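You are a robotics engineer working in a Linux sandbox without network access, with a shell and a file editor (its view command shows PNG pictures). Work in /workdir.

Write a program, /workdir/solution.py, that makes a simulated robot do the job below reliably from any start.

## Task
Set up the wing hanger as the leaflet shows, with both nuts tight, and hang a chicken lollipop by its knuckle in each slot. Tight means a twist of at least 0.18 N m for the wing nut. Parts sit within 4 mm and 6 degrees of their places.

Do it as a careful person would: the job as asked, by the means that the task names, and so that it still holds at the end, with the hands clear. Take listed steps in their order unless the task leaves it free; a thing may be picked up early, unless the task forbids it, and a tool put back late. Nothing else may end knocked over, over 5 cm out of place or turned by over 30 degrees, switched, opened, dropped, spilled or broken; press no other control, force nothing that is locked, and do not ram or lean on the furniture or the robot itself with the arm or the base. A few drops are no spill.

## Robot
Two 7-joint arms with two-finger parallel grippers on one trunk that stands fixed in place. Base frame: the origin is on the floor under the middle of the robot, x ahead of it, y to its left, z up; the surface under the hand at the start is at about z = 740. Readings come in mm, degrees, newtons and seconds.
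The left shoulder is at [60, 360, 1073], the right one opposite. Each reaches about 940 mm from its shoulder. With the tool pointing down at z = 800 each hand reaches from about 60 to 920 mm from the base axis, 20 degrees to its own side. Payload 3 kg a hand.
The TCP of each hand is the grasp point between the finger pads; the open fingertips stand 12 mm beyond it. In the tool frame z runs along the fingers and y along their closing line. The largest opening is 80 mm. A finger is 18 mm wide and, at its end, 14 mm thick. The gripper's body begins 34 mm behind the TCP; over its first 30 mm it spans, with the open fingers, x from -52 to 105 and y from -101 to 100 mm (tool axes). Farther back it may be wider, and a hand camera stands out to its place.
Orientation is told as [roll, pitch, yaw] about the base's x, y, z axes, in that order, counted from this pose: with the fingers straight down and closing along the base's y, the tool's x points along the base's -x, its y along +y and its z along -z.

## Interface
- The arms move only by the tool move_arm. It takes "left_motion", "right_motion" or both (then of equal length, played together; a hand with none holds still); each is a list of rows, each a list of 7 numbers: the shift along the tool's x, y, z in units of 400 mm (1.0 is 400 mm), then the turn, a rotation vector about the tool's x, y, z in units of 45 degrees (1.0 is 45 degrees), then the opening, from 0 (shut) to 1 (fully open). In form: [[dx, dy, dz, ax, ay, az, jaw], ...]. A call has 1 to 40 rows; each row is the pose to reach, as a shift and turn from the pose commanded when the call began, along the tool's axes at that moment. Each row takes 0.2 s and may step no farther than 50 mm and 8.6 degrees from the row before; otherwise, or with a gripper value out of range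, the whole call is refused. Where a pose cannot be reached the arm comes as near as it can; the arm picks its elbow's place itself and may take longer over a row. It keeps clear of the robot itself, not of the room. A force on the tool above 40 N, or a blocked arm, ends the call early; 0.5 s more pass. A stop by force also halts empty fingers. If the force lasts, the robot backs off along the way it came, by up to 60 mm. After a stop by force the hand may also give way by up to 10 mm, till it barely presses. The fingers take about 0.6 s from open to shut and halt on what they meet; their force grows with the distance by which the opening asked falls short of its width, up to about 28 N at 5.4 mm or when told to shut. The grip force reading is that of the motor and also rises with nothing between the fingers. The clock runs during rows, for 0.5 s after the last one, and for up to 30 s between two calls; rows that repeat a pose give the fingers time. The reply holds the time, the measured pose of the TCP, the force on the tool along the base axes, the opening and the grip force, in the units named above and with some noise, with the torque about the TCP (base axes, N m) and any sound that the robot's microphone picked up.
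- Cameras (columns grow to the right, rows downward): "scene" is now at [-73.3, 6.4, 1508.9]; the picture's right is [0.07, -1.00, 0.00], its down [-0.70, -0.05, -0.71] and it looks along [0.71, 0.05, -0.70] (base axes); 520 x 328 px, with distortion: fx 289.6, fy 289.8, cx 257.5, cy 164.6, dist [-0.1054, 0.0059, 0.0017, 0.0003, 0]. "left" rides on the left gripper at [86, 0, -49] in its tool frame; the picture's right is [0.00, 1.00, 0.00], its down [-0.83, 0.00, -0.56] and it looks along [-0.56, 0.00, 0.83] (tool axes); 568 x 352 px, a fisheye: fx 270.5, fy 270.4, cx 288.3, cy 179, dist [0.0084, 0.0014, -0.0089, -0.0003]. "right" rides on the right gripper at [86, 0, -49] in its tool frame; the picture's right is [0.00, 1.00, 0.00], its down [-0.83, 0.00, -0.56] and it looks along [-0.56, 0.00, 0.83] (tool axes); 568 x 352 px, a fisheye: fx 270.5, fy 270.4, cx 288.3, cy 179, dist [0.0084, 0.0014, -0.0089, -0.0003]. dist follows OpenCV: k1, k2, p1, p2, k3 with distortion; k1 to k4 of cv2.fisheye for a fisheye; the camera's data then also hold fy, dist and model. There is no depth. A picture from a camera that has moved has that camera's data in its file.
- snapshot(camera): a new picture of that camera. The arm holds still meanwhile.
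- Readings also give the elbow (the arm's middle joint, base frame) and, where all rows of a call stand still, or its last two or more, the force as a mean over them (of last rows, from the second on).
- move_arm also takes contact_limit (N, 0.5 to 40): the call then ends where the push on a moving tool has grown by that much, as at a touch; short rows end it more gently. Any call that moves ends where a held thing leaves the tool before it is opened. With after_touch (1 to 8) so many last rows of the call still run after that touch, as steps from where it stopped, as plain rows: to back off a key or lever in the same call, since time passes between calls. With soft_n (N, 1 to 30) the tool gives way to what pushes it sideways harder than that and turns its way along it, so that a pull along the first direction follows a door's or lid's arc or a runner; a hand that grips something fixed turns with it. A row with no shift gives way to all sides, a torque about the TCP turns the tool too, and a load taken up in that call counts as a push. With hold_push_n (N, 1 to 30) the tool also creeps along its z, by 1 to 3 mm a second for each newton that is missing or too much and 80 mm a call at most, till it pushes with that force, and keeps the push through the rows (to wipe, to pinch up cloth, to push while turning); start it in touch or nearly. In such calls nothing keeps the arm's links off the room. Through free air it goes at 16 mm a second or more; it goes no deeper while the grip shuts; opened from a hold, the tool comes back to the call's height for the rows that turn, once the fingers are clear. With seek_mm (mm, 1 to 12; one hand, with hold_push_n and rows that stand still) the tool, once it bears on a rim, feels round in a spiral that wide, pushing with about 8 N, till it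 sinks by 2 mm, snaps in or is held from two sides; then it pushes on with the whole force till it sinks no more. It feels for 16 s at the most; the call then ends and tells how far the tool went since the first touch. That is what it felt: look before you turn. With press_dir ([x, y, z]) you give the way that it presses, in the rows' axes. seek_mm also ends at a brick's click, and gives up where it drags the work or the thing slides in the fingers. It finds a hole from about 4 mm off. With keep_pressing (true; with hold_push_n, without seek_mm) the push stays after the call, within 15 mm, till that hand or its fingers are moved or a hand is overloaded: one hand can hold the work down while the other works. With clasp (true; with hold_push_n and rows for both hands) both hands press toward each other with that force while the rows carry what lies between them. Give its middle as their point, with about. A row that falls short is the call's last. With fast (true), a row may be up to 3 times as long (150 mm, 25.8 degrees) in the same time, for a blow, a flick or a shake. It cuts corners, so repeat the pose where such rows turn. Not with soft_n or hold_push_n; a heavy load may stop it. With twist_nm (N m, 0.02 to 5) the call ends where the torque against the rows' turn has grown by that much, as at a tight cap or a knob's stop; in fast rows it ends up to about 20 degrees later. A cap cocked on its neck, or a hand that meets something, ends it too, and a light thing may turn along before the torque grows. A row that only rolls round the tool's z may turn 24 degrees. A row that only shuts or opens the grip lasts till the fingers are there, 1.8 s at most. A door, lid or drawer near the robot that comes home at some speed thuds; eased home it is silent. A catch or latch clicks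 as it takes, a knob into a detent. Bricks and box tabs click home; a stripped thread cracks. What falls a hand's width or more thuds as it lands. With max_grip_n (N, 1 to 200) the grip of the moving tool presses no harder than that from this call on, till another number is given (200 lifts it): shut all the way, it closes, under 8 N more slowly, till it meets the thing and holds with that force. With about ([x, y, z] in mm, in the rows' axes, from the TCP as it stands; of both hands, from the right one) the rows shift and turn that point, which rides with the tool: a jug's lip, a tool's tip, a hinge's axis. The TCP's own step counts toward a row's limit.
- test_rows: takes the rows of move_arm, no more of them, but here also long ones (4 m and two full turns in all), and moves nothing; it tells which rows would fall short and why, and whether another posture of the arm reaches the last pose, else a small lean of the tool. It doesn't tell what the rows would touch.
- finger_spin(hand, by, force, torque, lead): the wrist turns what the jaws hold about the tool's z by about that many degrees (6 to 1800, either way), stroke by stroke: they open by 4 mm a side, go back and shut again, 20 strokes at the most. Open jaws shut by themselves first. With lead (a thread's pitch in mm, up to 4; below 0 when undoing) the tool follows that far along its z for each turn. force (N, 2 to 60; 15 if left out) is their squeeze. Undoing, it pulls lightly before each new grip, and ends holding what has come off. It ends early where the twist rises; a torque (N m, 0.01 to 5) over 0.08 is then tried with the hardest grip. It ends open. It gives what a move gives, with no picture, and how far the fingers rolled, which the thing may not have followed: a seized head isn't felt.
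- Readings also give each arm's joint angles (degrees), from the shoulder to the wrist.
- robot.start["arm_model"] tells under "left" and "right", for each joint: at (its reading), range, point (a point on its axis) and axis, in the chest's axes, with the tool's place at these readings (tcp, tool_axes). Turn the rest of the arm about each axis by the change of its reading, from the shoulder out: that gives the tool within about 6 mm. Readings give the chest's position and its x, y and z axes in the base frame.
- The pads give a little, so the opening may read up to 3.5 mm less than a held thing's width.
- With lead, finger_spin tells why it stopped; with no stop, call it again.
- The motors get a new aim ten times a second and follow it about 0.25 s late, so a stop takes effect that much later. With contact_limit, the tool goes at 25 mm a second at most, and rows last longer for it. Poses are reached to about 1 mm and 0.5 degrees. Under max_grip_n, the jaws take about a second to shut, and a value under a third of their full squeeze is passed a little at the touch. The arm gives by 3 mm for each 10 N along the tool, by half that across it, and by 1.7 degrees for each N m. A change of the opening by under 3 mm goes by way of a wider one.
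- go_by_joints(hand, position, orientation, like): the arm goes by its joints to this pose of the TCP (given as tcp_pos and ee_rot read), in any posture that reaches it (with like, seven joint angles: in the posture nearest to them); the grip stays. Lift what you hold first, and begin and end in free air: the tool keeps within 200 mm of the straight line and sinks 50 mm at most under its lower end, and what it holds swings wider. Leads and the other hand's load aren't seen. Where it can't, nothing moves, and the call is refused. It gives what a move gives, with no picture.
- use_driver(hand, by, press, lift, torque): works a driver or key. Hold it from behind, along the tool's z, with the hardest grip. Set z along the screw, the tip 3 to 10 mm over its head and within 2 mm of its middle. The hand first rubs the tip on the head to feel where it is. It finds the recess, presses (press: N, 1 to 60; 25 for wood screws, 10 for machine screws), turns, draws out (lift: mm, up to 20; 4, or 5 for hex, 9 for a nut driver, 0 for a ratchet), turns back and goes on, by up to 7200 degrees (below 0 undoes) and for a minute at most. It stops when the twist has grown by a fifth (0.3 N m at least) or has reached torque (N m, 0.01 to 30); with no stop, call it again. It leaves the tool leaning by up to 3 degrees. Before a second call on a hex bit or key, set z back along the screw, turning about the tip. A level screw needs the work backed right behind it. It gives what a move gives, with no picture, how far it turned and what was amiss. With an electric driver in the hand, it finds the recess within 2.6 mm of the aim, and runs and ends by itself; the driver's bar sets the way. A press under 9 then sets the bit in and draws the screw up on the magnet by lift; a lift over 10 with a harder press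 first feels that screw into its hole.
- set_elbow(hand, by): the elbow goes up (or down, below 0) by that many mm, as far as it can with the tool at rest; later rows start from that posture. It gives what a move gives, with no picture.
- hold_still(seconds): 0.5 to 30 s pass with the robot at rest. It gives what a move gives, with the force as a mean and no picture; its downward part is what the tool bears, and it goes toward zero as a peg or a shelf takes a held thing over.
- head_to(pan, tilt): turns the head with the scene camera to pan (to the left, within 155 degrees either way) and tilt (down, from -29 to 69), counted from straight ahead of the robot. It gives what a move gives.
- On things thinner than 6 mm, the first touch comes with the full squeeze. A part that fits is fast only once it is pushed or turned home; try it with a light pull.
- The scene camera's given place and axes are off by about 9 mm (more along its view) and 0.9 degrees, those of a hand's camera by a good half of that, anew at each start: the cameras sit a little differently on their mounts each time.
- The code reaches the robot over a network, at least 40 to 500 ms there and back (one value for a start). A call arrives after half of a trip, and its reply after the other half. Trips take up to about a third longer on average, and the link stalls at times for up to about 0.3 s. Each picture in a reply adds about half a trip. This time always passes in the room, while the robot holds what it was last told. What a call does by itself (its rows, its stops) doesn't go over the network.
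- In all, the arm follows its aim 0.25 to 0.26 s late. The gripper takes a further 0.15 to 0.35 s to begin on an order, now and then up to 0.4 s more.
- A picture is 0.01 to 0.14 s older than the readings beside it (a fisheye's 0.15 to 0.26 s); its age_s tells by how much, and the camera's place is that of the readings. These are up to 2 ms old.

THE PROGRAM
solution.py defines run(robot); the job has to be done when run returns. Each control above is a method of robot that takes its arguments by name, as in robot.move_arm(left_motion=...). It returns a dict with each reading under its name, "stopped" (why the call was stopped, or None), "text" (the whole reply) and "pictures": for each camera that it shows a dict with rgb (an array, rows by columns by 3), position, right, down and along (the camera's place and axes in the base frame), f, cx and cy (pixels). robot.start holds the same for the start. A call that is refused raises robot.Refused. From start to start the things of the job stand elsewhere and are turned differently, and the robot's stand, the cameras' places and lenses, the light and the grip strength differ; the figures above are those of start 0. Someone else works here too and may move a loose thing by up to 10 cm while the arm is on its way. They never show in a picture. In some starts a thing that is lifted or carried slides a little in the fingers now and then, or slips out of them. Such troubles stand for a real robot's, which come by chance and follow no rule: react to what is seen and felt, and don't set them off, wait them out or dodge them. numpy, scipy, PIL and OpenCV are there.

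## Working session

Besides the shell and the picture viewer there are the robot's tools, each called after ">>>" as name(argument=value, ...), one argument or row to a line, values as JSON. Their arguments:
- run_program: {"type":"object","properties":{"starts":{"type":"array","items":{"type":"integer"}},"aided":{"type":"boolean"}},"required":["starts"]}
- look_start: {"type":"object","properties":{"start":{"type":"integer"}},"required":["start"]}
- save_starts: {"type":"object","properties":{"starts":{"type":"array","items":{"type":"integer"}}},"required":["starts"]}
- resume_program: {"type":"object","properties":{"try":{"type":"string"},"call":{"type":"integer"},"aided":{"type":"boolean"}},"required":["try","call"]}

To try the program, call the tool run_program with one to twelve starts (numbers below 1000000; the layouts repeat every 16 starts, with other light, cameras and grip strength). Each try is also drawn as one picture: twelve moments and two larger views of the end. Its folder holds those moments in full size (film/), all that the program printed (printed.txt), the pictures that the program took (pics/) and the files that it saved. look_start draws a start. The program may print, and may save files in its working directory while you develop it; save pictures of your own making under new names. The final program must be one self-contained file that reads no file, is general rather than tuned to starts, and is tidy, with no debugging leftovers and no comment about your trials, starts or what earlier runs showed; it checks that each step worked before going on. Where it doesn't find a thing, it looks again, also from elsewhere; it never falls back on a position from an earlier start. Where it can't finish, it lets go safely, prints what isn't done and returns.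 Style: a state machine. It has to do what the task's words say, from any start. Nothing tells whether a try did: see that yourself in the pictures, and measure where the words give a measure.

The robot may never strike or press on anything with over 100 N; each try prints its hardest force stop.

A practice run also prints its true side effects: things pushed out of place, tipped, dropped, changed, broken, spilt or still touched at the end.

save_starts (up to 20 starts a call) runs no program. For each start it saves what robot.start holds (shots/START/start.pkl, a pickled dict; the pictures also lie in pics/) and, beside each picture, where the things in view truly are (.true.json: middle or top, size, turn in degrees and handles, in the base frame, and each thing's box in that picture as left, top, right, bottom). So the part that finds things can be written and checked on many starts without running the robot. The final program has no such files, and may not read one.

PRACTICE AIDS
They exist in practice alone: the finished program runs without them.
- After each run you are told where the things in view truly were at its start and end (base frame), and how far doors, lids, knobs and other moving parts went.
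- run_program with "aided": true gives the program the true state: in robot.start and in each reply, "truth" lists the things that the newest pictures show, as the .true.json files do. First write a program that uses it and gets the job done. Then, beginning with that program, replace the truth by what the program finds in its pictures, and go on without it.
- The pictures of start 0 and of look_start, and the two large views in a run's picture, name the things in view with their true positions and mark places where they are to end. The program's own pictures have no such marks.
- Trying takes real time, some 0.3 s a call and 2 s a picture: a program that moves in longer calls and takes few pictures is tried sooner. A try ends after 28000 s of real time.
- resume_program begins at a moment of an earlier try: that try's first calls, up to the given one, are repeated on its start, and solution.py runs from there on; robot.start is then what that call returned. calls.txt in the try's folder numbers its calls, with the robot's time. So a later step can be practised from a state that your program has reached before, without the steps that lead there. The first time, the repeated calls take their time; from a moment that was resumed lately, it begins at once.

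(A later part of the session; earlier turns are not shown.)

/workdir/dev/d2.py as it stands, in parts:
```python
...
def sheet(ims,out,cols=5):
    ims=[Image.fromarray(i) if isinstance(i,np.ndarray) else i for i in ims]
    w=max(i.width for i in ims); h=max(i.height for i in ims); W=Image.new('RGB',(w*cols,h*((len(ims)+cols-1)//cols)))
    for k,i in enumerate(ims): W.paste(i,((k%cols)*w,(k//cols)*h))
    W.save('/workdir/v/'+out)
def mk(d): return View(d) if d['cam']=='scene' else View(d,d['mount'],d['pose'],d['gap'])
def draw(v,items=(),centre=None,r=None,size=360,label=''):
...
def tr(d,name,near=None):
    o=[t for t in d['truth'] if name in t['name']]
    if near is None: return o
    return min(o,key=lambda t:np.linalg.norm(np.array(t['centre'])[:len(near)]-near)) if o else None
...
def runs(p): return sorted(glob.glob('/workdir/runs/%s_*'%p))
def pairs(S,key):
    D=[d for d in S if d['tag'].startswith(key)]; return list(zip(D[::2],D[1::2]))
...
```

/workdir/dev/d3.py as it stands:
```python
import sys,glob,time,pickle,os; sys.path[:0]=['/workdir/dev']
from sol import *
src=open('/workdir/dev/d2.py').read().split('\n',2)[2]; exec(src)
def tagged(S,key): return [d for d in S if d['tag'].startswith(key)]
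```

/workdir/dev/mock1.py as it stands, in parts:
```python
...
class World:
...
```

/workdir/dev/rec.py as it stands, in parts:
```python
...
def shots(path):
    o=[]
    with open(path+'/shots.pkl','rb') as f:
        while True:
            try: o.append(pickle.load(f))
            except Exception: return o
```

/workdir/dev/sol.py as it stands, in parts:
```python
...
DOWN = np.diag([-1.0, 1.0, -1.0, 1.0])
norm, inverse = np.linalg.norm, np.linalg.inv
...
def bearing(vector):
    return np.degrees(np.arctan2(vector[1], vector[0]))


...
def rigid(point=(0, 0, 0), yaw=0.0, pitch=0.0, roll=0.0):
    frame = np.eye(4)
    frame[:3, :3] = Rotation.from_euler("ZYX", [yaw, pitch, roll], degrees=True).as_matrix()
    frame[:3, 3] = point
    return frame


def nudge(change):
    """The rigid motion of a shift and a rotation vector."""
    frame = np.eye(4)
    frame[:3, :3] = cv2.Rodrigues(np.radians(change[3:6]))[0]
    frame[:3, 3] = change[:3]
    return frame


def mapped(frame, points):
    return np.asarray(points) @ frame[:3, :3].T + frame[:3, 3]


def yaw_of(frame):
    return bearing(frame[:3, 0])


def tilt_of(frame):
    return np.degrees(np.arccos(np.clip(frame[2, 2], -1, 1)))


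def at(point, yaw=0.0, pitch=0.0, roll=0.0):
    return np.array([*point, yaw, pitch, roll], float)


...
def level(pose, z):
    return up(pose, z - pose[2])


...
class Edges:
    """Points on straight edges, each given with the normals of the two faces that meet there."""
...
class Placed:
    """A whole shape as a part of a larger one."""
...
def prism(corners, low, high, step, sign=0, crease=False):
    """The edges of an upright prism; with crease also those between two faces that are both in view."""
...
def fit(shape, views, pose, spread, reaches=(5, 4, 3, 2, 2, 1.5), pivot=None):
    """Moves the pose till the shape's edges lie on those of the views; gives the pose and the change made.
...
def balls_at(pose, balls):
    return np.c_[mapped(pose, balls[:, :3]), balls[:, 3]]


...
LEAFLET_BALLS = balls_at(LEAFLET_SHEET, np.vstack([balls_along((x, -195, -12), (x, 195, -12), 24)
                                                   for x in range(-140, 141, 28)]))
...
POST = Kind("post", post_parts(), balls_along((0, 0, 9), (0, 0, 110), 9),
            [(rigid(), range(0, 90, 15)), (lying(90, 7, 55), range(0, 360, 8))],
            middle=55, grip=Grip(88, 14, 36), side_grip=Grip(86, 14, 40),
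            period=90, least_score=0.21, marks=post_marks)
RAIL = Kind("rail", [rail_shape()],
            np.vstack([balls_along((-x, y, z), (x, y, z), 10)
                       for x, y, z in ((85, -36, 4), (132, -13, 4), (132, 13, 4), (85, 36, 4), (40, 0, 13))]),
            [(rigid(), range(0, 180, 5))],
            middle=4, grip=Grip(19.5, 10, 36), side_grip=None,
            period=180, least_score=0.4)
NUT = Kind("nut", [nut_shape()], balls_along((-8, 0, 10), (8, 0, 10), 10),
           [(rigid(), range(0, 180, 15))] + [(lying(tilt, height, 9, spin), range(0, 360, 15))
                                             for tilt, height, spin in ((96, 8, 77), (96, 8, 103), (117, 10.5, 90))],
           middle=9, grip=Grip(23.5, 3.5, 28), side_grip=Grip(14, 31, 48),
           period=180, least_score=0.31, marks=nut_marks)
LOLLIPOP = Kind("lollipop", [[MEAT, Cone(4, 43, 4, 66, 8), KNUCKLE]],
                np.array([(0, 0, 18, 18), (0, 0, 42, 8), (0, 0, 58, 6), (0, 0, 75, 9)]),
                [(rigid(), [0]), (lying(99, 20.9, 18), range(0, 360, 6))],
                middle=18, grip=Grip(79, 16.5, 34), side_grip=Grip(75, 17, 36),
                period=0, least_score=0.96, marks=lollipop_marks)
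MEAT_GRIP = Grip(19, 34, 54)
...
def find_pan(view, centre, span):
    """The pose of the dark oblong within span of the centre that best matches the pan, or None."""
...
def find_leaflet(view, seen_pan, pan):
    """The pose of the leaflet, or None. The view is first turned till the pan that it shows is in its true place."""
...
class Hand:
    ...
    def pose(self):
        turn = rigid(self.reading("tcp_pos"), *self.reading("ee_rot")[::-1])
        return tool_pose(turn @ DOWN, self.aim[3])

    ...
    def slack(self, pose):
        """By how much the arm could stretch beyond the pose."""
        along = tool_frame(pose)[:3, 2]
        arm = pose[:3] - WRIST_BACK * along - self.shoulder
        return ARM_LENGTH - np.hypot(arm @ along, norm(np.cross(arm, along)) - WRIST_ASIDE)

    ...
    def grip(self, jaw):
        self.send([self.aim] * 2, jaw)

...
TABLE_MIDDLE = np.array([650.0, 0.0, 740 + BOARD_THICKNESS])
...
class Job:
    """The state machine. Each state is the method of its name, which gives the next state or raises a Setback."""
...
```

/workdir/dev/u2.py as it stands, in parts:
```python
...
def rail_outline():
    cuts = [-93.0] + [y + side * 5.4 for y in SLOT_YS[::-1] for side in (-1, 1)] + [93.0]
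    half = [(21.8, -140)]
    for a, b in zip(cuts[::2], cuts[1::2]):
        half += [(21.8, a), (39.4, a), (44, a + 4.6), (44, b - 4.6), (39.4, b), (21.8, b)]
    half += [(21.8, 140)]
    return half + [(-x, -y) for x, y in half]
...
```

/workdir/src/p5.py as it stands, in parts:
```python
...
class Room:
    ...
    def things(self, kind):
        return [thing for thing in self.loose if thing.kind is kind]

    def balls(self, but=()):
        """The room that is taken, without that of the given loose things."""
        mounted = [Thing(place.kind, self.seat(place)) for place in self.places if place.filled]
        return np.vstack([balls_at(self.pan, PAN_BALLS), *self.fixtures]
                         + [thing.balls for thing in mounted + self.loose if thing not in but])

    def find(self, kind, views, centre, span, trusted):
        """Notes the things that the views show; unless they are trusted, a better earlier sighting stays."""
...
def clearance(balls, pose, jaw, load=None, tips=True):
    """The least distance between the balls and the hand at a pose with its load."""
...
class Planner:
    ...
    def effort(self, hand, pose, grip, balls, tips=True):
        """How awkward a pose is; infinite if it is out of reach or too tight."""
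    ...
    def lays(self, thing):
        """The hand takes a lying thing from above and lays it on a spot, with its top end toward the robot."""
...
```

```bash
cd /workdir && grep -n -B3 -A12 "since the first touch" runs/018_start8/log.txt runs/017*/log.txt | cut -d: -f2- | cut -c1-330 | sed 's/^runs.0..........log.txt-//' | head -70
```

```text
13-   hanger like 0.76 moved [-0.2 -0.4 0.5] now [680.1 59.7 751.0] -0.01 [(' pan', [680.0, 60.0], -90.0)]
 seen [-0.6 0.0 0.0] ry 0.7 like 0.33 gap 13.8 true [1.7 0.4 -0.0] tilt 0
 TOUCH; cmd now lies on the row']
16:   [88] 188s l [681.8, -65.8, 841.9] [0.4, -0.2, -0.1] F [0.0, -0.3, -0.5] T [0.01, 0.01, -0.01] gap 13.8 >> ['the left tool went since the first touch: [2.4, -0.9, -27.9]', 'stopped in row 2 (left hand): it sank and bears again, or is']
17-191s [90] CHECK  
18-   seated post like 0.41 miss [-0.7 0.3 0.1] true [-0.1 0.3 -1.5] tilt 0
19-194s [94] EXAMINE the left post 
20-   score 0.31 err [-0.1 0.3 2.0] dyaw -0.2
21-199s [98] PICK  left  [704.9 275.3 839.5 -0.2 0.0 0.0] > [680.1 184.7 843.0 -0.0 0.0 0.0] cost 1
 seen [0.9 0.0 -0.4] ry -0.6 like 0.40 gap 13.7 true [0.2 -0.3 1.6] tilt 0
23-220s [109] INSTALL  
24-   hanger like 0.61 moved [0.2 0.4 -0.9] now [680.3 60.1 750.1] -0.10 [(' pan', [680.0, 60.0], -90.0)]
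 seen [0.3 0.0 0.1] ry -0.8 like 0.39 gap 13.7 true [0.7 0.1 1.1] tilt 0
 TOUCH; cmd now lies on the ro']
27-233s [118] CHECK  
28-   seated post like 0.43 miss [0.3 0.2 0.3] true [-0.5 0.9 -0.6] tilt 0
--
72-   hanger like 0.27 moved [-0.3 0.2 -0.5] now [679.8 60.3 749.9] -0.11 [('rail', [679.0, 61.0], -90.0), (' pan', [680.0, 61.0], -90.0)]
 seen [-0.7 0.0 -0.7] ry -0.6 like 0.43 gap 3.6 true [-0.2 -0.1 -0.6] tilt 0
 TOUCH; cmd now lies on the row']
75:   [304] 562s l [679.3, 184.1, 886.0] [-0.3, -0.6, -7.0] F [0.4, 0.3, 7.2] T [-0.01, 0.06, 0.06] gap 3.6 >> ['the left tool went since the first touch: [-0.8, -0.8, -1.0]']
76-562s [304] TIGHTEN  
 the fingers missed the nut's wings
78-569s [308] RECOVER  
79-573s [311] CHECK  
80-   seated nut like 0.34 miss [-0.1 -2.8 6.3] true [-0.1 -2.3 6.1] tilt 0
81-588s [321] TIGHTEN  
 the torque grew by the amount ']
83-   twist 0.31
84-702s [382] CHECK  
85-   seated nut like 0.28 miss [0.7 -2.8 0.1] true [-0.1 -3.3 0.1] tilt 0
86-705s [386] EXAMINE the lollipop in far slot 1 
87-   score 1.18 err [-0.6 0.0 2.2]
--
runs/017_start16/log.txt-23-   hanger like 0.54 moved [2.3 -0.3 -0.7] now [731.7 59.4 749.7] 0.44 [(' pan', [731.0, 60.0], -90.0)]
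 seen [-1.2 0.0 -0.0] ry -0.7 like 0.38 gap 13.9 true [-1.5 0.3 1.5] tilt 0
 TOUCH; cmd now lies on the row']
26:   [122] 259s l [729.3, 183.8, 843.4] [0.3, 0.1, 0.3] F [-0.3, 0.0, 1.1] T [0.04, -0.02, 0.01] gap 13.9 >> ['the left tool went since the first touch: [-2.5, -0.1, -27.9]', 'stopped in row 2 (left hand): it sank and bears again, or is']
runs/017_start16/log.txt-27-263s [124] CHECK  
runs/017_start16/log.txt-28-   seated post like 0.37 miss [-1.2 0.2 1.6] true [-0.7 0.6 -0.2] tilt 0
runs/017_start16/log.txt-29-266s [128] EXAMINE the rail 
runs/017_start16/log.txt-30-   score 0.71 err [0.0 0.0 1.1] dyaw 0.3
runs/017_start16/log.txt-31-271s [132] PICK  left  [580.0 100.0 770.6 -89.7 0.0 0.1] > [731.7 59.4 873.2 -89.6 0.0 0.0] cost 5
 seen [0.3 0.0 0.3] ry -0.9 like 0.67 gap 10.1 true [-0.1 -0.0 1.2] tilt 0
runs/017_start16/log.txt-33-294s [143] INSTALL  
 the hanger is not where it was
runs/017_start16/log.txt-35-298s [145] RECOVER  
runs/017_start16/log.txt-36-304s [147] INSTALL  
 the hanger is not where it was
runs/017_start16/log.txt-38-305s [149] RECOVER  
--
runs/017_start18/log.txt-13-   hanger like 0.76 moved [-0.2 0.7 -1.5] now [679.6 -39.9 750.0] 0.09 [(' pan', [680.0, -40.0], -90.0)]
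 seen [-2.2 0.0 0.0] ry -0.9 like 0.40 gap 13.7 true [-2.5 -0.4 0.2] tilt 0
 TOUCH; cmd now lies on the ro']
16:   [90] 184s r [679.2, -163.7, 842.7] [-0.8, 1.1, -0.1] F [-0.3, -0.6, 1.2] T [0.0, -0.01, 0.01] gap 13.7 >> ['the right tool went since the first touch: [0.9, 0.8, -27.7]', 'stopped in row 2 (right hand): it sank and bears again, or i']
runs/017_start18/log.txt-17-187s [92] CHECK  
runs/017_start18/log.txt-18-   seated post like 0.42 miss [-0.8 -0.6 0.1] true [0.2 -0.1 -0.5] tilt 0
runs/017_start18/log.txt-19-190s [96] EXAMINE the left post 
runs/017_start18/log.txt-20-   score 0.28 err [-1.2 -0.5 3.2] dyaw 0.2
runs/017_start18/log.txt-21-198s [101] PICK  left  [703.8 174.5 840.7 0.2 0.0 0.0] > [679.4 85.1 842.0 0.1 0.0 0.0] cost 1
 seen [1.4 0.0 0.5] ry -0.5 like 0.38 gap 13.4 true [-0.6 0.9 2.9] tilt 1
runs/017_start18/log.txt-23-222s [115] INSTALL  
runs/017_start18/log.txt-24-   hanger like 0.63 moved [0.5 -0.8 1.4] now [680.1 -40.7 751.4] 0.16 [(' pan', [680.0, -40.0], -90.0)]
 seen [-0.0 0.0 0.5] ry -0.6 like 0.36 gap 13.3 true [0.2 0.6 3.0] tilt 0
 TOUCH; cmd now lies on the ro']
runs/017_start18/log.txt-27-235s [124] CHECK  
runs/017_start18/log.txt-28-   seated post like 0.42 miss [-0.6 -0.2 0.1] true [0.2 0.7 -1.9] tilt 0
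```

```bash
cd /workdir/dev && cat > u3.py <<'E'
from d3 import *
from u2 import rail_outline,holes
RS=[Placed([Edges(prism(rail_outline(),0,4,6)+holes)],rigid(yaw=90))]
np.set_printoptions(precision=1)
K={'post':POST,'rail':RAIL,'nut':NUT,'lollipop':LOLLIPOP}; MATE={'post':0,'rail':0,'nut':0,'lollipop':62}
D=[]
for r in runs('018')+runs('017'):
    S=shots(r); last=None
    for d in S:
        if d['tag'].startswith('install') and last!=d['tag'] and d['gap']>2:
            k=[k for n,k in K.items() if n in d['tag']][0]; D.append((k,d,r))
        last=d['tag'] if not d['tag'].startswith('recover') else last
    del S
pickle.dump([(k.name,d,r) for k,d,r in D],open('/tmp/inst.pkl','wb'))
for spread in ([3,0,3,0,4,0],[.7,0,4,0,4,0],[1.5,0,4,0,2,0]):
  print(spread)
  for kn,k in K.items():
    for slide in ([0]*6,[0,0,5,0,0,0],[0,0,0,0,6,0],[4,0,0,0,0,0]):
      E=[]
      for k2,d,r in D:
        if k2 is not k: continue
        v=mk(d); pitch=12*round(d['pose'][4]/12); load=inverse(rigid(k.grip.height*Z,0,pitch)@DOWN)
        bel=inverse(nudge(np.array(slide,float)))@load
        p,ch=fit(RS if k is RAIL else k.shape,[v],v.tool@bel,spread,(12,9,7,5,3,2,2),pivot=v.tool)
        m=MATE[kn]*Z; e=mapped(inverse(v.tool)@p,m)-mapped(load,m); E.append([e[0],e[2],ch[4]-slide[4]])
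      E=np.array(E); print('  %-8s'%kn,slide,len(E),'mean',E.mean(0),'sd',E.std(0),'max',np.abs(E).max(0))
E
python3 u3.py
```

```text
[3, 0, 3, 0, 4, 0]
  post     [0, 0, 0, 0, 0, 0] 14 mean [-0.6 -0.  -0.3] sd [1.8 0.4 0.8] max [5.1 1.1 1.8]
  post     [0, 0, 5, 0, 0, 0] 14 mean [ 1.  -4.6  0.5] sd [1.3 0.9 0.7] max [3.  5.8 1.7]
  post     [0, 0, 0, 0, 6, 0] 14 mean [-1.6 -0.5 -1.6] sd [1.2 0.6 0.8] max [3.5 1.8 3. ]
  post     [4, 0, 0, 0, 0, 0] 14 mean [-1.6  0.8  0.5] sd [1.2 1.1 0.7] max [3.9 2.9 1.8]
  rail     [0, 0, 0, 0, 0, 0] 13 mean [ 0.2 -0.2 -0.7] sd [0.4 0.2 0.4] max [1.  0.6 1.4]
  rail     [0, 0, 5, 0, 0, 0] 13 mean [ 0.4 -2.1 -1.5] sd [0.5 2.3 1.9] max [1.7 5.2 4.5]
  rail     [0, 0, 0, 0, 6, 0] 13 mean [ 0.2 -0.2 -0.8] sd [0.4 0.2 0.4] max [1.  0.7 1.5]
  rail     [4, 0, 0, 0, 0, 0] 13 mean [-0.8  0.1 -0.3] sd [1.6 0.7 1. ] max [4.5 1.9 2.3]
  nut      [0, 0, 0, 0, 0, 0] 15 mean [-0.4 -0.1 -1.1] sd [0.7 0.8 1.9] max [2.2 1.7 6.2]
  nut      [0, 0, 5, 0, 0, 0] 15 mean [ 3.  -3.2  3.6] sd [1.2 0.9 1.7] max [4.2 5.1 6.9]
  nut      [0, 0, 0, 0, 6, 0] 15 mean [ 0.1 -0.7 -1.5] sd [0.6 0.7 1.2] max [1.4 2.1 5.7]
  nut      [4, 0, 0, 0, 0, 0] 15 mean [-0.5  0.4  3.9] sd [1.  0.6 1.9] max [2.1 1.3 5.7]
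  lollipop [0, 0, 0, 0, 0, 0] 25 mean [ 0.9 -0.6 -0.2] sd [1.  0.6 1. ] max [2.9 1.6 3.2]
  lollipop [0, 0, 5, 0, 0, 0] 25 mean [ 2.1 -2.4 -0.4] sd [0.9 1.6 1.6] max [3.5 6.3 4.5]
  lollipop [0, 0, 0, 0, 6, 0] 25 mean [ 1.5 -1.  -1.8] sd [1.6 0.7 2.4] max [ 4.   2.5 11.7]
  lollipop [4, 0, 0, 0, 0, 0] 25 mean [-1.7  0.7  1.7] sd [1.1 0.8 1.2] max [3.9 1.9 4. ]
[0.7, 0, 4, 0, 4, 0]
  post     [0, 0, 0, 0, 0, 0] 14 mean [-0.6 -0.  -0.4] sd [1.6 0.6 1. ] max [4.6 1.3 2.9]
  post     [0, 0, 5, 0, 0, 0] 14 mean [ 0.8 -4.2  0.5] sd [1.3 1.8 0.9] max [2.9 6.1 2. ]
  post     [0, 0, 0, 0, 6, 0] 14 mean [-1.8 -0.2 -1.2] sd [1.1 0.6 0.7] max [3.7 1.3 2.5]
  post     [4, 0, 0, 0, 0, 0] 14 mean [-1.8  1.3  1.4] sd [1.2 1.4 0.8] max [4.1 3.5 2.8]
  rail     [0, 0, 0, 0, 0, 0] 13 mean [ 0.2 -0.1 -0.7] sd [0.4 0.3 0.4] max [1.  0.6 1.4]
  rail     [0, 0, 5, 0, 0, 0] 13 mean [ 0.3 -1.3 -1. ] sd [0.5 1.8 1.3] max [1.5 5.  4.3]
  rail     [0, 0, 0, 0, 6, 0] 13 mean [ 0.2 -0.1 -0.8] sd [0.4 0.2 0.4] max [1.  0.6 1.4]
  rail     [4, 0, 0, 0, 0, 0] 13 mean [-2.4  1.3  0.5] sd [1.1 0.8 0.9] max [4.5 2.6 2.5]
  nut      [0, 0, 0, 0, 0, 0] 15 mean [-0.5  0.  -1.2] sd [0.7 0.7 1.8] max [2.  1.7 4.9]
  nut      [0, 0, 5, 0, 0, 0] 15 mean [ 1.5 -1.8  4.4] sd [0.5 1.3 1.6] max [2.2 5.9 6.7]
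  nut      [0, 0, 0, 0, 6, 0] 15 mean [-0.3 -0.3 -0.8] sd [0.2 0.7 0.4] max [0.6 1.7 1.5]
  nut      [4, 0, 0, 0, 0, 0] 15 mean [-2.   1.9  4.6] sd [0.9 0.7 2. ] max [3.4 2.7 7.3]
  lollipop [0, 0, 0, 0, 0, 0] 25 mean [ 0.1 -0.3  0.3] sd [0.4 0.7 1.4] max [1.4 1.6 4.5]
  lollipop [0, 0, 5, 0, 0, 0] 25 mean [ 0.3 -1.4  1. ] sd [0.3 1.9 1.4] max [0.9 6.6 3.7]
  lollipop [0, 0, 0, 0, 6, 0] 25 mean [-0.  -0.3 -0.6] sd [0.9 0.6 2.8] max [ 3.6  1.6 12. ]
  lollipop [4, 0, 0, 0, 0, 0] 25 mean [-3.1  1.2  2.9] sd [0.6 0.6 1.8] max [5.3 2.3 6. ]
[1.5, 0, 4, 0, 2, 0]
  post     [0, 0, 0, 0, 0, 0] 14 mean [-0.6 -0.  -0.3] sd [1.7 0.5 0.9] max [4.7 1.3 2.4]
  post     [0, 0, 5, 0, 0, 0] 14 mean [ 0.4 -3.7  0.2] sd [0.9 2.  0.5] max [2.1 6.3 1.1]
  post     [0, 0, 0, 0, 6, 0] 14 mean [-3.  -0.5 -2.5] sd [1.9 1.2 1.1] max [7.8 3.  5.3]
  post     [4, 0, 0, 0, 0, 0] 14 mean [-1.9  1.3  1. ] sd [1.1 1.2 0.6] max [4.  3.3 1.9]
  rail     [0, 0, 0, 0, 0, 0] 13 mean [ 0.2 -0.1 -0.7] sd [0.4 0.2 0.4] max [1.  0.6 1.4]
  rail     [0, 0, 5, 0, 0, 0] 13 mean [ 0.3 -1.3 -1. ] sd [0.5 1.8 1.2] max [1.6 5.  4.3]
  rail     [0, 0, 0, 0, 6, 0] 13 mean [ 0.2 -0.3 -1. ] sd [0.4 0.3 0.4] max [1.  0.7 1.6]
  rail     [4, 0, 0, 0, 0, 0] 13 mean [-0.9  0.3 -0.2] sd [1.6 0.6 0.9] max [4.5 1.6 1.9]
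  nut      [0, 0, 0, 0, 0, 0] 15 mean [-0.2 -0.2 -0.2] sd [0.2 0.7 0.3] max [0.6 1.5 0.7]
  nut      [0, 0, 5, 0, 0, 0] 15 mean [ 0.9 -2.3  0.9] sd [0.7 1.8 1.1] max [1.9 6.6 2.7]
  nut      [0, 0, 0, 0, 6, 0] 15 mean [-1.4  0.2 -4.7] sd [0.9 0.7 1.2] max [2.7 1.9 6.6]
  nut      [4, 0, 0, 0, 0, 0] 15 mean [-3.   2.3  0.8] sd [0.4 0.7 0.4] max [3.6 3.5 1.4]
  lollipop [0, 0, 0, 0, 0, 0] 25 mean [ 0.4 -0.4  0.4] sd [0.4 0.7 0.6] max [1.1 1.7 1.6]
  lollipop [0, 0, 5, 0, 0, 0] 25 mean [ 0.7 -1.6  0.6] sd [0.4 2.  0.8] max [1.3 6.3 2.4]
  lollipop [0, 0, 0, 0, 6, 0] 25 mean [ 1.  -0.7 -1.9] sd [1.1 0.7 1.7] max [2.5 2.2 6.6]
  lollipop [4, 0, 0, 0, 0, 0] 25 mean [-2.4  1.1  2.1] sd [0.6 0.7 0.9] max [4.  2.3 3.8]
```

```bash
cd /workdir && for f in runs/018_*/log.txt runs/017_*/log.txt; do echo $f; grep -E "in hand|PICK|left the tool|slipped" $f | awk '/PICK/{printf "\n"} /in hand/{sub(/.*true /,""); printf "%s | ", $0} /left the tool|slipped/{printf "SLIP "}' | tr '\n' '#' | sed 's/tilt /t/g; s/#/  ## /g' | fold -w 220; echo; done; sed -n 100,122p runs/018_start31/log.txt | cut -c1-220
```

```text
runs/018_start16/log.txt
  ## [-0.1 -0.2 0.3] t0 | [0.5 0.1 0.3] t0 |   ## [0.3 0.0 1.7] t0 | [0.9 0.5 1.5] t0 |   ## [1.2 -0.4 0.9] t0 | [1.1 0.6 1.1] t0 |   ##   ## [-0.9 -0.4 0.3] t0 |   ## [-0.6 -0.2 -0.5] t1 |   ## [-1.0 0.3 -0.2] t0 | [-0.
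7 -0.1 -0.4] t0 |   ##   ## [-0.0 -0.0 1.3] t1 | [0.7 -0.1 1.7] t1 |   ## [0.8 0.2 1.2] t0 | [1.3 0.4 1.3] t0 |   ## [-0.1 -0.1 1.4] t0 | [-0.2 -0.1 1.5] t0 |   ## [0.4 0.5 1.3] t0 | [-0.1 0.2 0.2] t1 |   ## [0.3 0.7 0.6
] t1 | [0.2 -0.1 -0.0] t0 |   ## [-0.8 0.6 1.1] t1 | [-0.7 0.6 1.2] t1 |   ## [-0.8 0.1 1.2] t0 | [-0.6 -0.1 1.2] t0 |   ## [-0.0 -0.2 2.0] t0 | [0.1 -0.4 1.5] t0 |   ## [-0.6 -0.7 1.2] t1 |   ## [0.2 0.3 0.6] t0 |   ## 
[-1.1 -0.2 2.1] t1 | [-1.2 -0.4 1.5] t1 | 
runs/018_start18/log.txt
  ## [-0.9 0.4 -1.9] t1 | [-1.5 0.3 -1.7] t0 |   ## [-2.5 -0.5 3.6] t0 | [-2.6 -0.4 3.2] t0 |   ## [0.0 -0.2 1.1] t0 | [0.7 0.2 1.0] t0 |   ## [-1.1 -0.3 0.1] t0 |   ## [-0.4 -0.6 -0.2] t0 |   ## [-0.1 0.1 -0.4] t0 |   #
# [0.3 -0.0 0.2] t1 |   ## [-0.5 -0.7 0.1] t0 |   ## [-1.2 0.4 0.6] t1 | 
runs/018_start31/log.txt
  ## [-1.3 -0.5 1.8] t0 | [-1.0 0.1 1.0] t0 |   ## [0.2 0.1 0.0] t0 | [0.9 0.5 0.9] t0 | [0.4 -0.2 -1.0] t1 |   ## [0.6 0.3 0.9] t0 | [0.2 0.2 0.7] t0 |   ## [0.6 -0.2 0.2] t0 | [1.1 0.3 0.2] t0 |   ##   ## [-0.1 0.9 1.8
] t1 | [-0.5 0.6 1.2] t1 |   ## [-1.0 -0.1 2.4] t0 | [-0.3 -0.1 2.7] t0 |   ## [-0.2 0.4 0.8] t0 | [-0.4 -0.1 0.6] t0 |   ## [-0.0 -0.1 1.4] t0 | [0.2 0.3 0.5] t1 |   ## [-1.4 0.4 2.0] t0 | [-1.6 -0.5 1.5] t0 |   ## [0.6
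 -0.0 2.2] t0 | [1.4 0.4 2.0] t1 |   ## [-0.1 -0.3 0.0] t0 | SLIP SLIP   ## [-0.3 0.2 1.0] t0 | [-0.4 0.5 0.1] t0 |   ## [-0.0 0.2 0.6] t1 | [-0.4 0.3 0.6] t1 | 
runs/018_start8/log.txt
  ## [1.4 -0.5 0.6] t0 | [1.7 0.4 -0.0] t0 |   ## [0.2 -0.3 1.6] t0 | [0.7 0.1 1.1] t0 |   ## [0.3 0.2 0.6] t0 | [0.5 0.2 0.6] t0 |   ## [-0.8 0.3 1.2] t0 |   ## [-0.9 0.2 -0.2] t1 | [-0.7 0.3 -0.6] t1 |   ## [-0.3 -0.5 
-0.0] t0 | [-0.2 -0.1 -0.6] t0 |   ## [0.1 -0.1 2.7] t0 | [-0.3 0.1 2.3] t0 |   ## [0.6 0.1 0.9] t0 | [-0.2 -0.5 0.2] t0 |   ## [0.6 -0.6 0.2] t0 | [0.3 -0.8 -0.0] t0 |   ## [-0.1 -0.8 1.6] t0 | [-0.4 0.6 0.9] t0 |   ## 
[0.3 -0.3 0.3] t0 | [0.2 -0.1 -0.2] t1 |   ## [-0.4 -0.8 1.3] t0 | [0.3 -0.4 0.9] t0 |   ## [-0.2 -0.5 2.0] t0 | [0.5 0.2 1.4] t1 |   ## [0.3 -1.6 -0.3] t2 | [0.4 -0.7 -0.2] t2 | 
runs/017_start16/log.txt
  ## [-0.1 0.3 2.0] t0 | [-0.5 0.2 1.6] t0 |   ## [-0.9 -0.5 1.9] t0 | [-1.5 0.3 1.5] t0 |   ## [-0.1 -0.0 1.2] t0 |   ## [0.0 0.2 1.0] t0 |   ## [0.5 0.7 1.2] t0 | 
runs/017_start18/log.txt
  ## [-2.2 0.0 -0.1] t0 | [-2.5 -0.4 0.2] t0 |   ## [-0.6 0.9 2.9] t1 | [0.2 0.6 3.0] t0 |   ## [0.3 0.0 1.5] t0 |   ## [0.5 0.3 1.7] t0 |   ## [0.7 -0.3 2.1] t0 | 
runs/017_start8/log.txt
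  ## [0.1 0.3 0.5] t0 | [0.3 -0.0 0.4] t0 |   ## [-0.7 -0.3 2.7] t0 | [-0.4 0.1 2.3] t0 |   ## [-0.1 0.1 0.7] t0 |   ## [0.4 -0.1 0.0] t0 |   ## [1.3 0.3 0.2] t0 | 
814s [419] PICK  left  [653.7 -129.8 834.5 60.0 0.0 0.0] > [705.2 89.5 870.5 -0.1 0.0 0.0] cost 12
   in hand: seen [1.7 0.0 -1.6] ry 0.9 like 0.39 gap 15.8 true [-0.0 -0.1 1.4] tilt 0
832s [428] INSTALL  
   hanger like 0.36 moved [0.1 0.1 -0.3] now [678.4 112.7 751.2] -0.07 [('rail', [679.0, 112.0], 90.0), (' pan', [680.0, 111.0], -90.0)]
   in hand: seen [-0.2 0.0 -0.3] ry 0.3 like 0.31 gap 15.8 true [0.2 0.3 0.5] tilt 1
   [433] 843s l [704.6, 89.7, 870.4] [0.1, 0.6, -0.3] F [0.1, -0.2, -0.1] T [-0.05, -0.01, 0.01] gap 15.8 >> ['stopped in row 5 (left hand): TOUCH; cmd now lies on the row']
846s [435] CHECK  
   seated lollipop like 0.49 miss [-1.3 0.6 0.8] true [-0.4 0.4 -1.2] tilt 0
850s [439] EXAMINE the lollipop in far slot 4 
   score 1.20 err [-1.3 0.3 2.4]
855s [443] PICK  left  [585.7 -199.7 835.4 -0.0 0.0 0.0] > [705.3 43.6 870.2 -0.1 0.0 0.0] cost 11
   in hand: seen [1.5 0.0 -1.2] ry -0.7 like 0.57 gap 15.9 true [-1.4 0.4 2.0] tilt 0
871s [453] INSTALL  
   hanger like 0.42 moved [0.1 -0.6 -0.3] now [678.5 112.1 751.0] -0.07 [('rail', [679.0, 112.0], 90.0), (' pan', [680.0, 111.0], -90.0)]
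   in hand: seen [1.4 0.0 -1.5] ry -1.3 like 0.45 gap 15.9 true [-1.6 -0.5 1.5] tilt 0
   [458] 881s l [704.5, 42.5, 870.8] [0.0, 0.0, 0.1] F [-0.5, 0.2, 0.4] T [0.0, -0.01, 0.0] gap 15.9 >> ['stopped in row 4 (left hand): TOUCH; cmd now lies on the row']
884s [460] CHECK  
   seated lollipop like 0.51 miss [0.1 -0.8 0.4] true [0.6 -1.0 -1.0] tilt 0
888s [464] EXAMINE the lollipop in near slot 1 
   score 1.16 err [-0.3 0.2 1.8]
893s [468] PICK  left  [617.7 -67.8 830.8 30.0 -12.0 0.0] > [651.6 181.1 870.0 -0.1 -12.0 0.0] cost 11
   in hand: seen [1.1 0.0 -0.4] ry 0.6 like 0.39 gap 15.5 true [0.6 -0.0 2.2] tilt 0
911s [480] INSTALL  
```

```bash
cd /workdir/dev && cat mock1.py; cat > u4.py <<'E'
from d3 import *
S=shots(runs('018')[2])
for t in tr(S[0],'post')+tr(S[0],'nut')+tr(S[0],'lolli')+tr(S[0],'rail'): print(t['name'],t['centre'],t['size'],t['yaw'],t['tilt'],t['foot_top_z'])
D=tagged(S,'search')
ims=[draw(mk(d),size=300,label=d['tag']) for d in D[:8]]
sheet(ims,'a.png',3)
E
python3 u4.py
```

```text
"""Logic test: kinematic robot, perception replaced by truth."""
import sys,pickle,json,glob,time; sys.path[:0]=['/workdir/dev']
import sol; from sol import *
np.set_printoptions(precision=0,suppress=True,linewidth=200)
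K={'hanger post':(POST,58.5),'slotted rail':(RAIL,11),'wing nut':(NUT,10),'chicken lollipop':(LOLLIPOP,42)}
class World:
    class Refused(Exception): pass
    def __init__(s,k,spin=0,drop=None):
        s.start=pickle.load(open(f'/workdir/shots/{k}/start.pkl','rb')); s.r=dict(s.start); A={}; s.drop=drop; s.lifts=0
        for f in glob.glob(f'/workdir/shots/{k}/pics/*.true.json'):
            d=json.load(open(f))
            for t in (d if isinstance(d,list) else d.get('things',d)): A[tuple(t['centre'])]=t
        s.things=[]; s.pan=rigid(np.mean([t['centre'] for t in A.values() if 'post' in t['name']],0)+[10,-215,-58])
        for t in A.values():
            if t['name'] in K:
                kind,h=K[t['name']]; p=rigid(t['centre'],t['yaw']+(spin if t['tilt']>20 else 0),t['tilt'] if t['tilt']>20 else 0)@rigid((0,0,-h)); s.things.append(Thing(kind,p,1))
        s.held={}; s.notes=[]; s.pics=s.calls=0; s.strokes=0; s.tq=0; s.minc=99
    def head_to(s,**k): return s.r
    def snapshot(s,camera): s.pics+=1; return {'pictures':{camera:None}}
    def move_arm(s,**k):
        h='left' if 'left_motion' in k else 'right'; rows=np.array(k[h+'_motion']); assert 1<=len(rows)<=40; H=[x for x in s.job.hands if x.side==h][0]; s.calls+=1
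        F=tool_frame(at(s.r[h+'_tcp_pos'],*s.r[h+'_ee_rot'][::-1])); L=F; stop=None; s.r=dict(s.r); yaw=H.aim[3]; jaw=rows[-1,6]*80; held=s.held.get(h)
        for r in rows:
            G=F@nudge(np.r_[r[:3]*400,r[3:6]*45]); D=inverse(L)@G; L=G; s.r['time']+=.2
            rv=Rotation.from_matrix(D[:3,:3]).as_rotvec(degrees=True); assert norm(D[:3,3])<=50 and (norm(rv)<=8.6 or norm(rv[:2])<.01 and norm(rv)<=24),(D,rv)
            p=tool_pose(G,yaw); yaw=p[3]
            if H.slack(p)<0 or abs(H.winding(p))>158: s.notes.append('REACH %s %s %d %d'%(h,p,H.slack(p),H.winding(p)))
            if held: held[0].pose=G@held[1]
            if held and s.drop==s.lifts and p[2]>900:
                s.drop=None; t=held[0]; rest=t.kind.rests[-1][0]; t.pose=rigid((s.pan[0,3]-130,p[1],750),77)@rest; held=None; s.held[h]=None; s.r[h+'_finger_gap']=0; stop='the held thing left the tool'; break
            o=[t.balls for t in s.things if not(held and t is held[0]) and not (s.job.plan and apart(t.middle,p)<70 and t.kind is s.job.plan.thing.kind and min(norm(t.balls[:,:3]-p[:3],axis=1))<25 or apart(t.middle,p)<10)]
            c=clearance(np.vstack(o),p,max(jaw,s.r[h+'_finger_gap'] if held else 0),tips=p[2]<850)
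            if c<0: s.notes.append('HIT %s %s %d'%(h,p,c))
            if 'contact_limit' in k and D[2,3]!=0 and G[2,3]<F[2,3]-1:
                if held:
                    t=held[0]; q=t.pose[:3,3]-s.pan[:3,3]; floor={POST:4,RAIL:104,NUT:114,LOLLIPOP:40}[t.kind] if abs(q[0])<35 and abs(q[1])<130 else None
                    if (q[2]<=floor if floor else t.bottom<=750): stop='touch'; break
            if 'twist_nm' in k and s.strokes>12: stop='twist'; break
        s.r[h+'_ft_torque']=[0,0,0]
        if 'twist_nm' in k and held: s.strokes+=1; held[0].pose[2,3]=max(858,held[0].pose[2,3]-.5); held[1]=inverse(G)@held[0].pose; s.tq=.1
        elif held and s.strokes>12: s.tq+=.025; s.r[h+'_ft_torque']=[0,0,s.tq]
        if jaw==0 and not held and not stop and H.jaw>0:
            t=min(s.things,key=lambda t:min(norm(t.balls[:,:3]-p[:3],axis=1)-t.balls[:,3])); ok=min(norm(t.balls[:,:3]-p[:3],axis=1)-t.balls[:,3])<9
            if ok: s.held[h]=[t,inverse(G)@t.pose]
            if p[2]<860: s.strokes=0; s.lifts+=1
            s.r[h+'_finger_gap']=s.job.plan.grip.width*ok
        elif jaw>0:
            s.r[h+'_finger_gap']=jaw
            if held:
                t=held[0]; s.held[h]=None
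                if 20<tilt_of(t.pose)<65: t.pose=rigid((*t.middle[:2],750),33)
        s.r[h+'_tcp_pos']=list(p[:3]); s.r[h+'_ee_rot']=list(p[3:][::-1]); s.r['text']=''; s.r['stopped']=stop; s.r['time']+=.9; return s.r
def go(k,spin=0,drop=None,verbose=False):
    w=World(k,spin,drop)
    class V:
        def __init__(s,pic,mount=None,pose=None,gap=0): s.tool=None if pose is None else tool_frame(pose)
    sol.View=V; sol.find_pan=lambda *a:w.pan; sol.find_leaflet=lambda *a:w.pan@rigid((150,0,-10),10)
    sol.fit=lambda shape,views,pose,spread,*a,**k:(pose,np.zeros(len(spread))); sol.likeness=lambda *a:np.ones(1)
    sol.detect=lambda kind,views,c,span,taken:[Thing(t.kind,t.pose.copy(),1) for t in w.things if t.kind is kind and np.abs(t.middle-c)[:2].max()<span and t.bottom<765 and (norm(taken[:,:3]-t.middle,axis=1)>taken[:,3]+3).all()]
    sol.seated=lambda kind,views,seat:next((t for t in w.things if t.kind is kind and norm(t.pose[:3,3]-seat[:3,3])<8),None)
    log=[]
    class J(Job):
        def pick(s):
            p=s.plan; log.append('%s%s%s(%d,%d>%d,%d)'%(p.hand.side[0].upper(),p.thing.kind.name[0],'' if not p.result else '~relay' if p.thing.upright else '~stand' if p.result.upright else '~lay',*p.pick[3:5],*p.put[3:5])); return super().pick()
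        def search(s): log.append('SEARCH'); return super().search()
    t0=time.time(); w.job=J(w); out=sys.stdout; import io; sys.stdout=io.StringIO()
    try: w.job.run()
    finally: txt=sys.stdout.getvalue(); sys.stdout=out
    print(k,spin,w.pan[:2,3],'%ds %d calls %d pics cpu %d'%(w.r['time'],w.calls,w.pics,time.time()-t0),' '.join(l for l in log if verbose or '~' in l or 'S' in l),'' if txt.startswith('The hanger') else txt[:300],w.notes[:3] or '',len(w.notes) or '')
if __name__=='__main__':
    for k in eval(sys.argv[1]): go(*(k if isinstance(k,tuple) else (k,)),verbose=len(sys.argv)>2)
hanger post [635.0, 325.0, 808.0] [14.0, 14.0, 117.0] -90.0 0 [750.0, 867.0]
hanger post [705.0, 325.0, 808.0] [14.0, 14.0, 117.0] -90.0 0 [750.0, 867.0]
wing nut [488.0, 427.0, 760.0] [32.0, 16.0, 20.0] 32.0 0 [750.0, 770.0]
wing nut [544.0, 506.0, 747.0] [32.0, 16.0, 20.0] 174.0 96 [734.0, 759.0]
chicken lollipop [520.0, -200.0, 796.0] [36.0, 36.0, 84.0] -90.0 0 [754.0, 838.0]
chicken lollipop [587.0, -200.0, 796.0] [36.0, 36.0, 84.0] -90.0 0 [754.0, 838.0]
chicken lollipop [654.0, -200.0, 796.0] [36.0, 36.0, 84.0] -90.0 0 [754.0, 838.0]
chicken lollipop [872.0, -184.0, 754.0] [36.0, 36.0, 84.0] -79.0 98 [723.0, 785.0]
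chicken lollipop [516.0, -110.0, 796.0] [36.0, 36.0, 84.0] 95.0 0 [754.0, 838.0]
chicken lollipop [618.0, -68.0, 792.0] [36.0, 36.0, 84.0] 81.0 0 [750.0, 834.0]
chicken lollipop [654.0, -130.0, 796.0] [36.0, 36.0, 84.0] -90.0 0 [754.0, 838.0]
chicken lollipop [721.0, -130.0, 796.0] [36.0, 36.0, 84.0] -90.0 0 [754.0, 838.0]
slotted rail [534.0, 246.0, 761.0] [280.0, 90.0, 22.0] -99.0 0 [750.0, 772.0]
```

View /workdir/v/a.png

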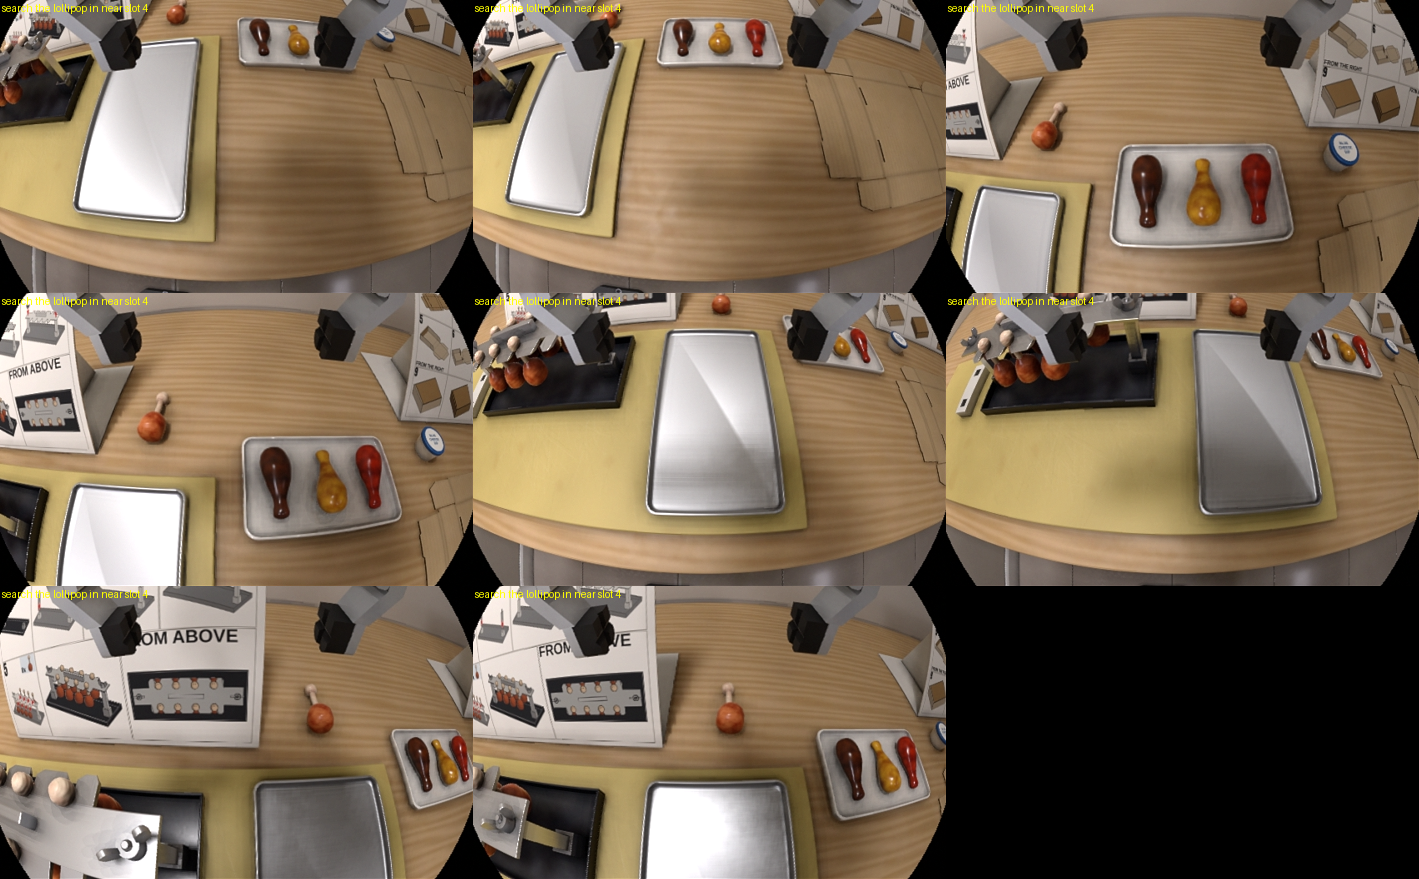

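```bash
cd /workdir/dev && cat > u5.py <<'E'
from d3 import *
from mock1 import World
S=shots(runs('018')[2]); w=World(15); j=Job(w); r=j.room
r.origin=r.pan=rigid((679.6,110.5,750.7)); sc=mk(S[0]); sp=find_pan(sc,TABLE_MIDDLE,330); lf=find_leaflet(sc,sp,r.pan); print(lf[:3,3],yaw_of(lf),tr(S[0],'leaflet'))
r.fixtures=[balls_at(lf,LEAFLET_BALLS)]
for p in r.places[:-1]: p.filled=True
for a,b in pairs(S,'search')[:4]:
    f=r.find(LOLLIPOP,[mk(a),mk(b)],(a['pose'][:3]+b['pose'][:3])/2+[18,0,0],170,False); print([(t.middle,t.score,bearing(t.pose[:3,2]),tilt_of(t.pose)) for t in f])
th=r.things(LOLLIPOP)[0]; H=j.hands[0]; balls=r.balls(but=[th]); print(th.middle,th.bottom)
pt=mapped(th.pose,19*Z)+4*Z
for pitch in (0,-12,-24,-36,-48):
  for yaw in (0,-30,30):
    p=at(pt,yaw,pitch); print(pitch,yaw,'slack %d %d'%(H.slack(p),H.slack(level(p,980))),'clear %.1f'%clearance(balls,p,54),j.planner.effort(H,p,MEAT_GRIP,balls))
print(len(list(j.planner.lays(th))))
E
python3 u5.py
```

```text
[820. 110. 741.] -3.0000000000000004 []
[]
[(array([ 846., -184.,  758.]), np.float64(1.0871798665477275), np.float64(-1.629223496190879), np.float64(97.06378686914654))]
[]
[(array([ 845., -183.,  759.]), np.float64(1.094611158275264), np.float64(-3.0743544612825007), np.float64(97.30999121264827))]
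[ 845. -183.  759.] 740.8989564658383
0 0 slack -10 -12 clear -24.0 inf
0 -30 slack -10 -12 clear -24.0 inf
0 30 slack -10 -12 clear -16.2 inf
-12 0 slack 25 30 clear -24.0 inf
-12 -30 slack 16 20 clear -24.0 inf
-12 30 slack 24 29 clear -4.7 inf
-24 0 slack 53 68 clear -24.0 inf
-24 -30 slack 37 49 clear -24.0 inf
-24 30 slack 51 67 clear 7.1 8.474233490087894
-36 0 slack 70 98 clear -22.2 inf
-36 -30 slack 52 73 clear -24.0 inf
-36 30 slack 69 96 clear 18.6 4.2
-48 0 slack 76 119 clear -11.2 inf
-48 -30 slack 60 91 clear -24.0 inf
-48 30 slack 75 117 clear 24.7 5.4
0
```

```bash
cd /workdir/dev && cat > u6.py <<'E'
from d3 import *
S=shots(runs('018')[0]); D=tagged(S,'examine the right wing')[:6]+tagged(S,'recover the right wing')[:4]; D.sort(key=lambda d:d['call'])
ims=[]
for d in D[:9]:
    print(d['tag'],d['cam'],d['pose'],[t['centre'] for t in tr(d,'wing nut')]); ims.append(draw(mk(d),size=300,label=d['tag']+str(d['call'])))
sheet(ims,'a.png',3)
E
python3 u6.py
```

```text
examine the right wing nut left [593.6 418.7 862.9  -0.2   0.3   0.1] [[542.0, 283.0, 760.0], [615.0, 459.0, 747.0]]
examine the right wing nut left [595.4 505.2 862.6  -0.2   0.3   0.1] [[542.0, 283.0, 760.0], [615.0, 459.0, 747.0]]
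recover the right wing nut left [595.9 501.3 942.9   0.2  10.1   0.1] [[542.0, 283.0, 760.0], [615.0, 459.0, 747.0]]
recover the right wing nut left [593.8 415.  942.6   0.2  10.    0.1] [[542.0, 283.0, 760.0], [615.0, 459.0, 747.0]]
examine the right wing nut left [435.7 460.5 862.    0.    0.    0.1] [[542.0, 283.0, 760.0], [615.0, 459.0, 747.0]]
examine the right wing nut left [437.9 544.1 863.    0.    0.    0.2] [[542.0, 283.0, 760.0], [615.0, 459.0, 747.0]]
recover the right wing nut left [440.4 542.9 942.9   0.   10.    0.2] [[542.0, 283.0, 760.0], [615.0, 459.0, 747.0]]
recover the right wing nut left [440.6 458.3 941.5   0.   10.    0.2] [[542.0, 283.0, 760.0], [615.0, 459.0, 747.0]]
examine the right wing nut left [525.3 326.5 863.    0.1   0.3   0.2] [[542.0, 283.0, 760.0], [615.0, 459.0, 747.0]]
```

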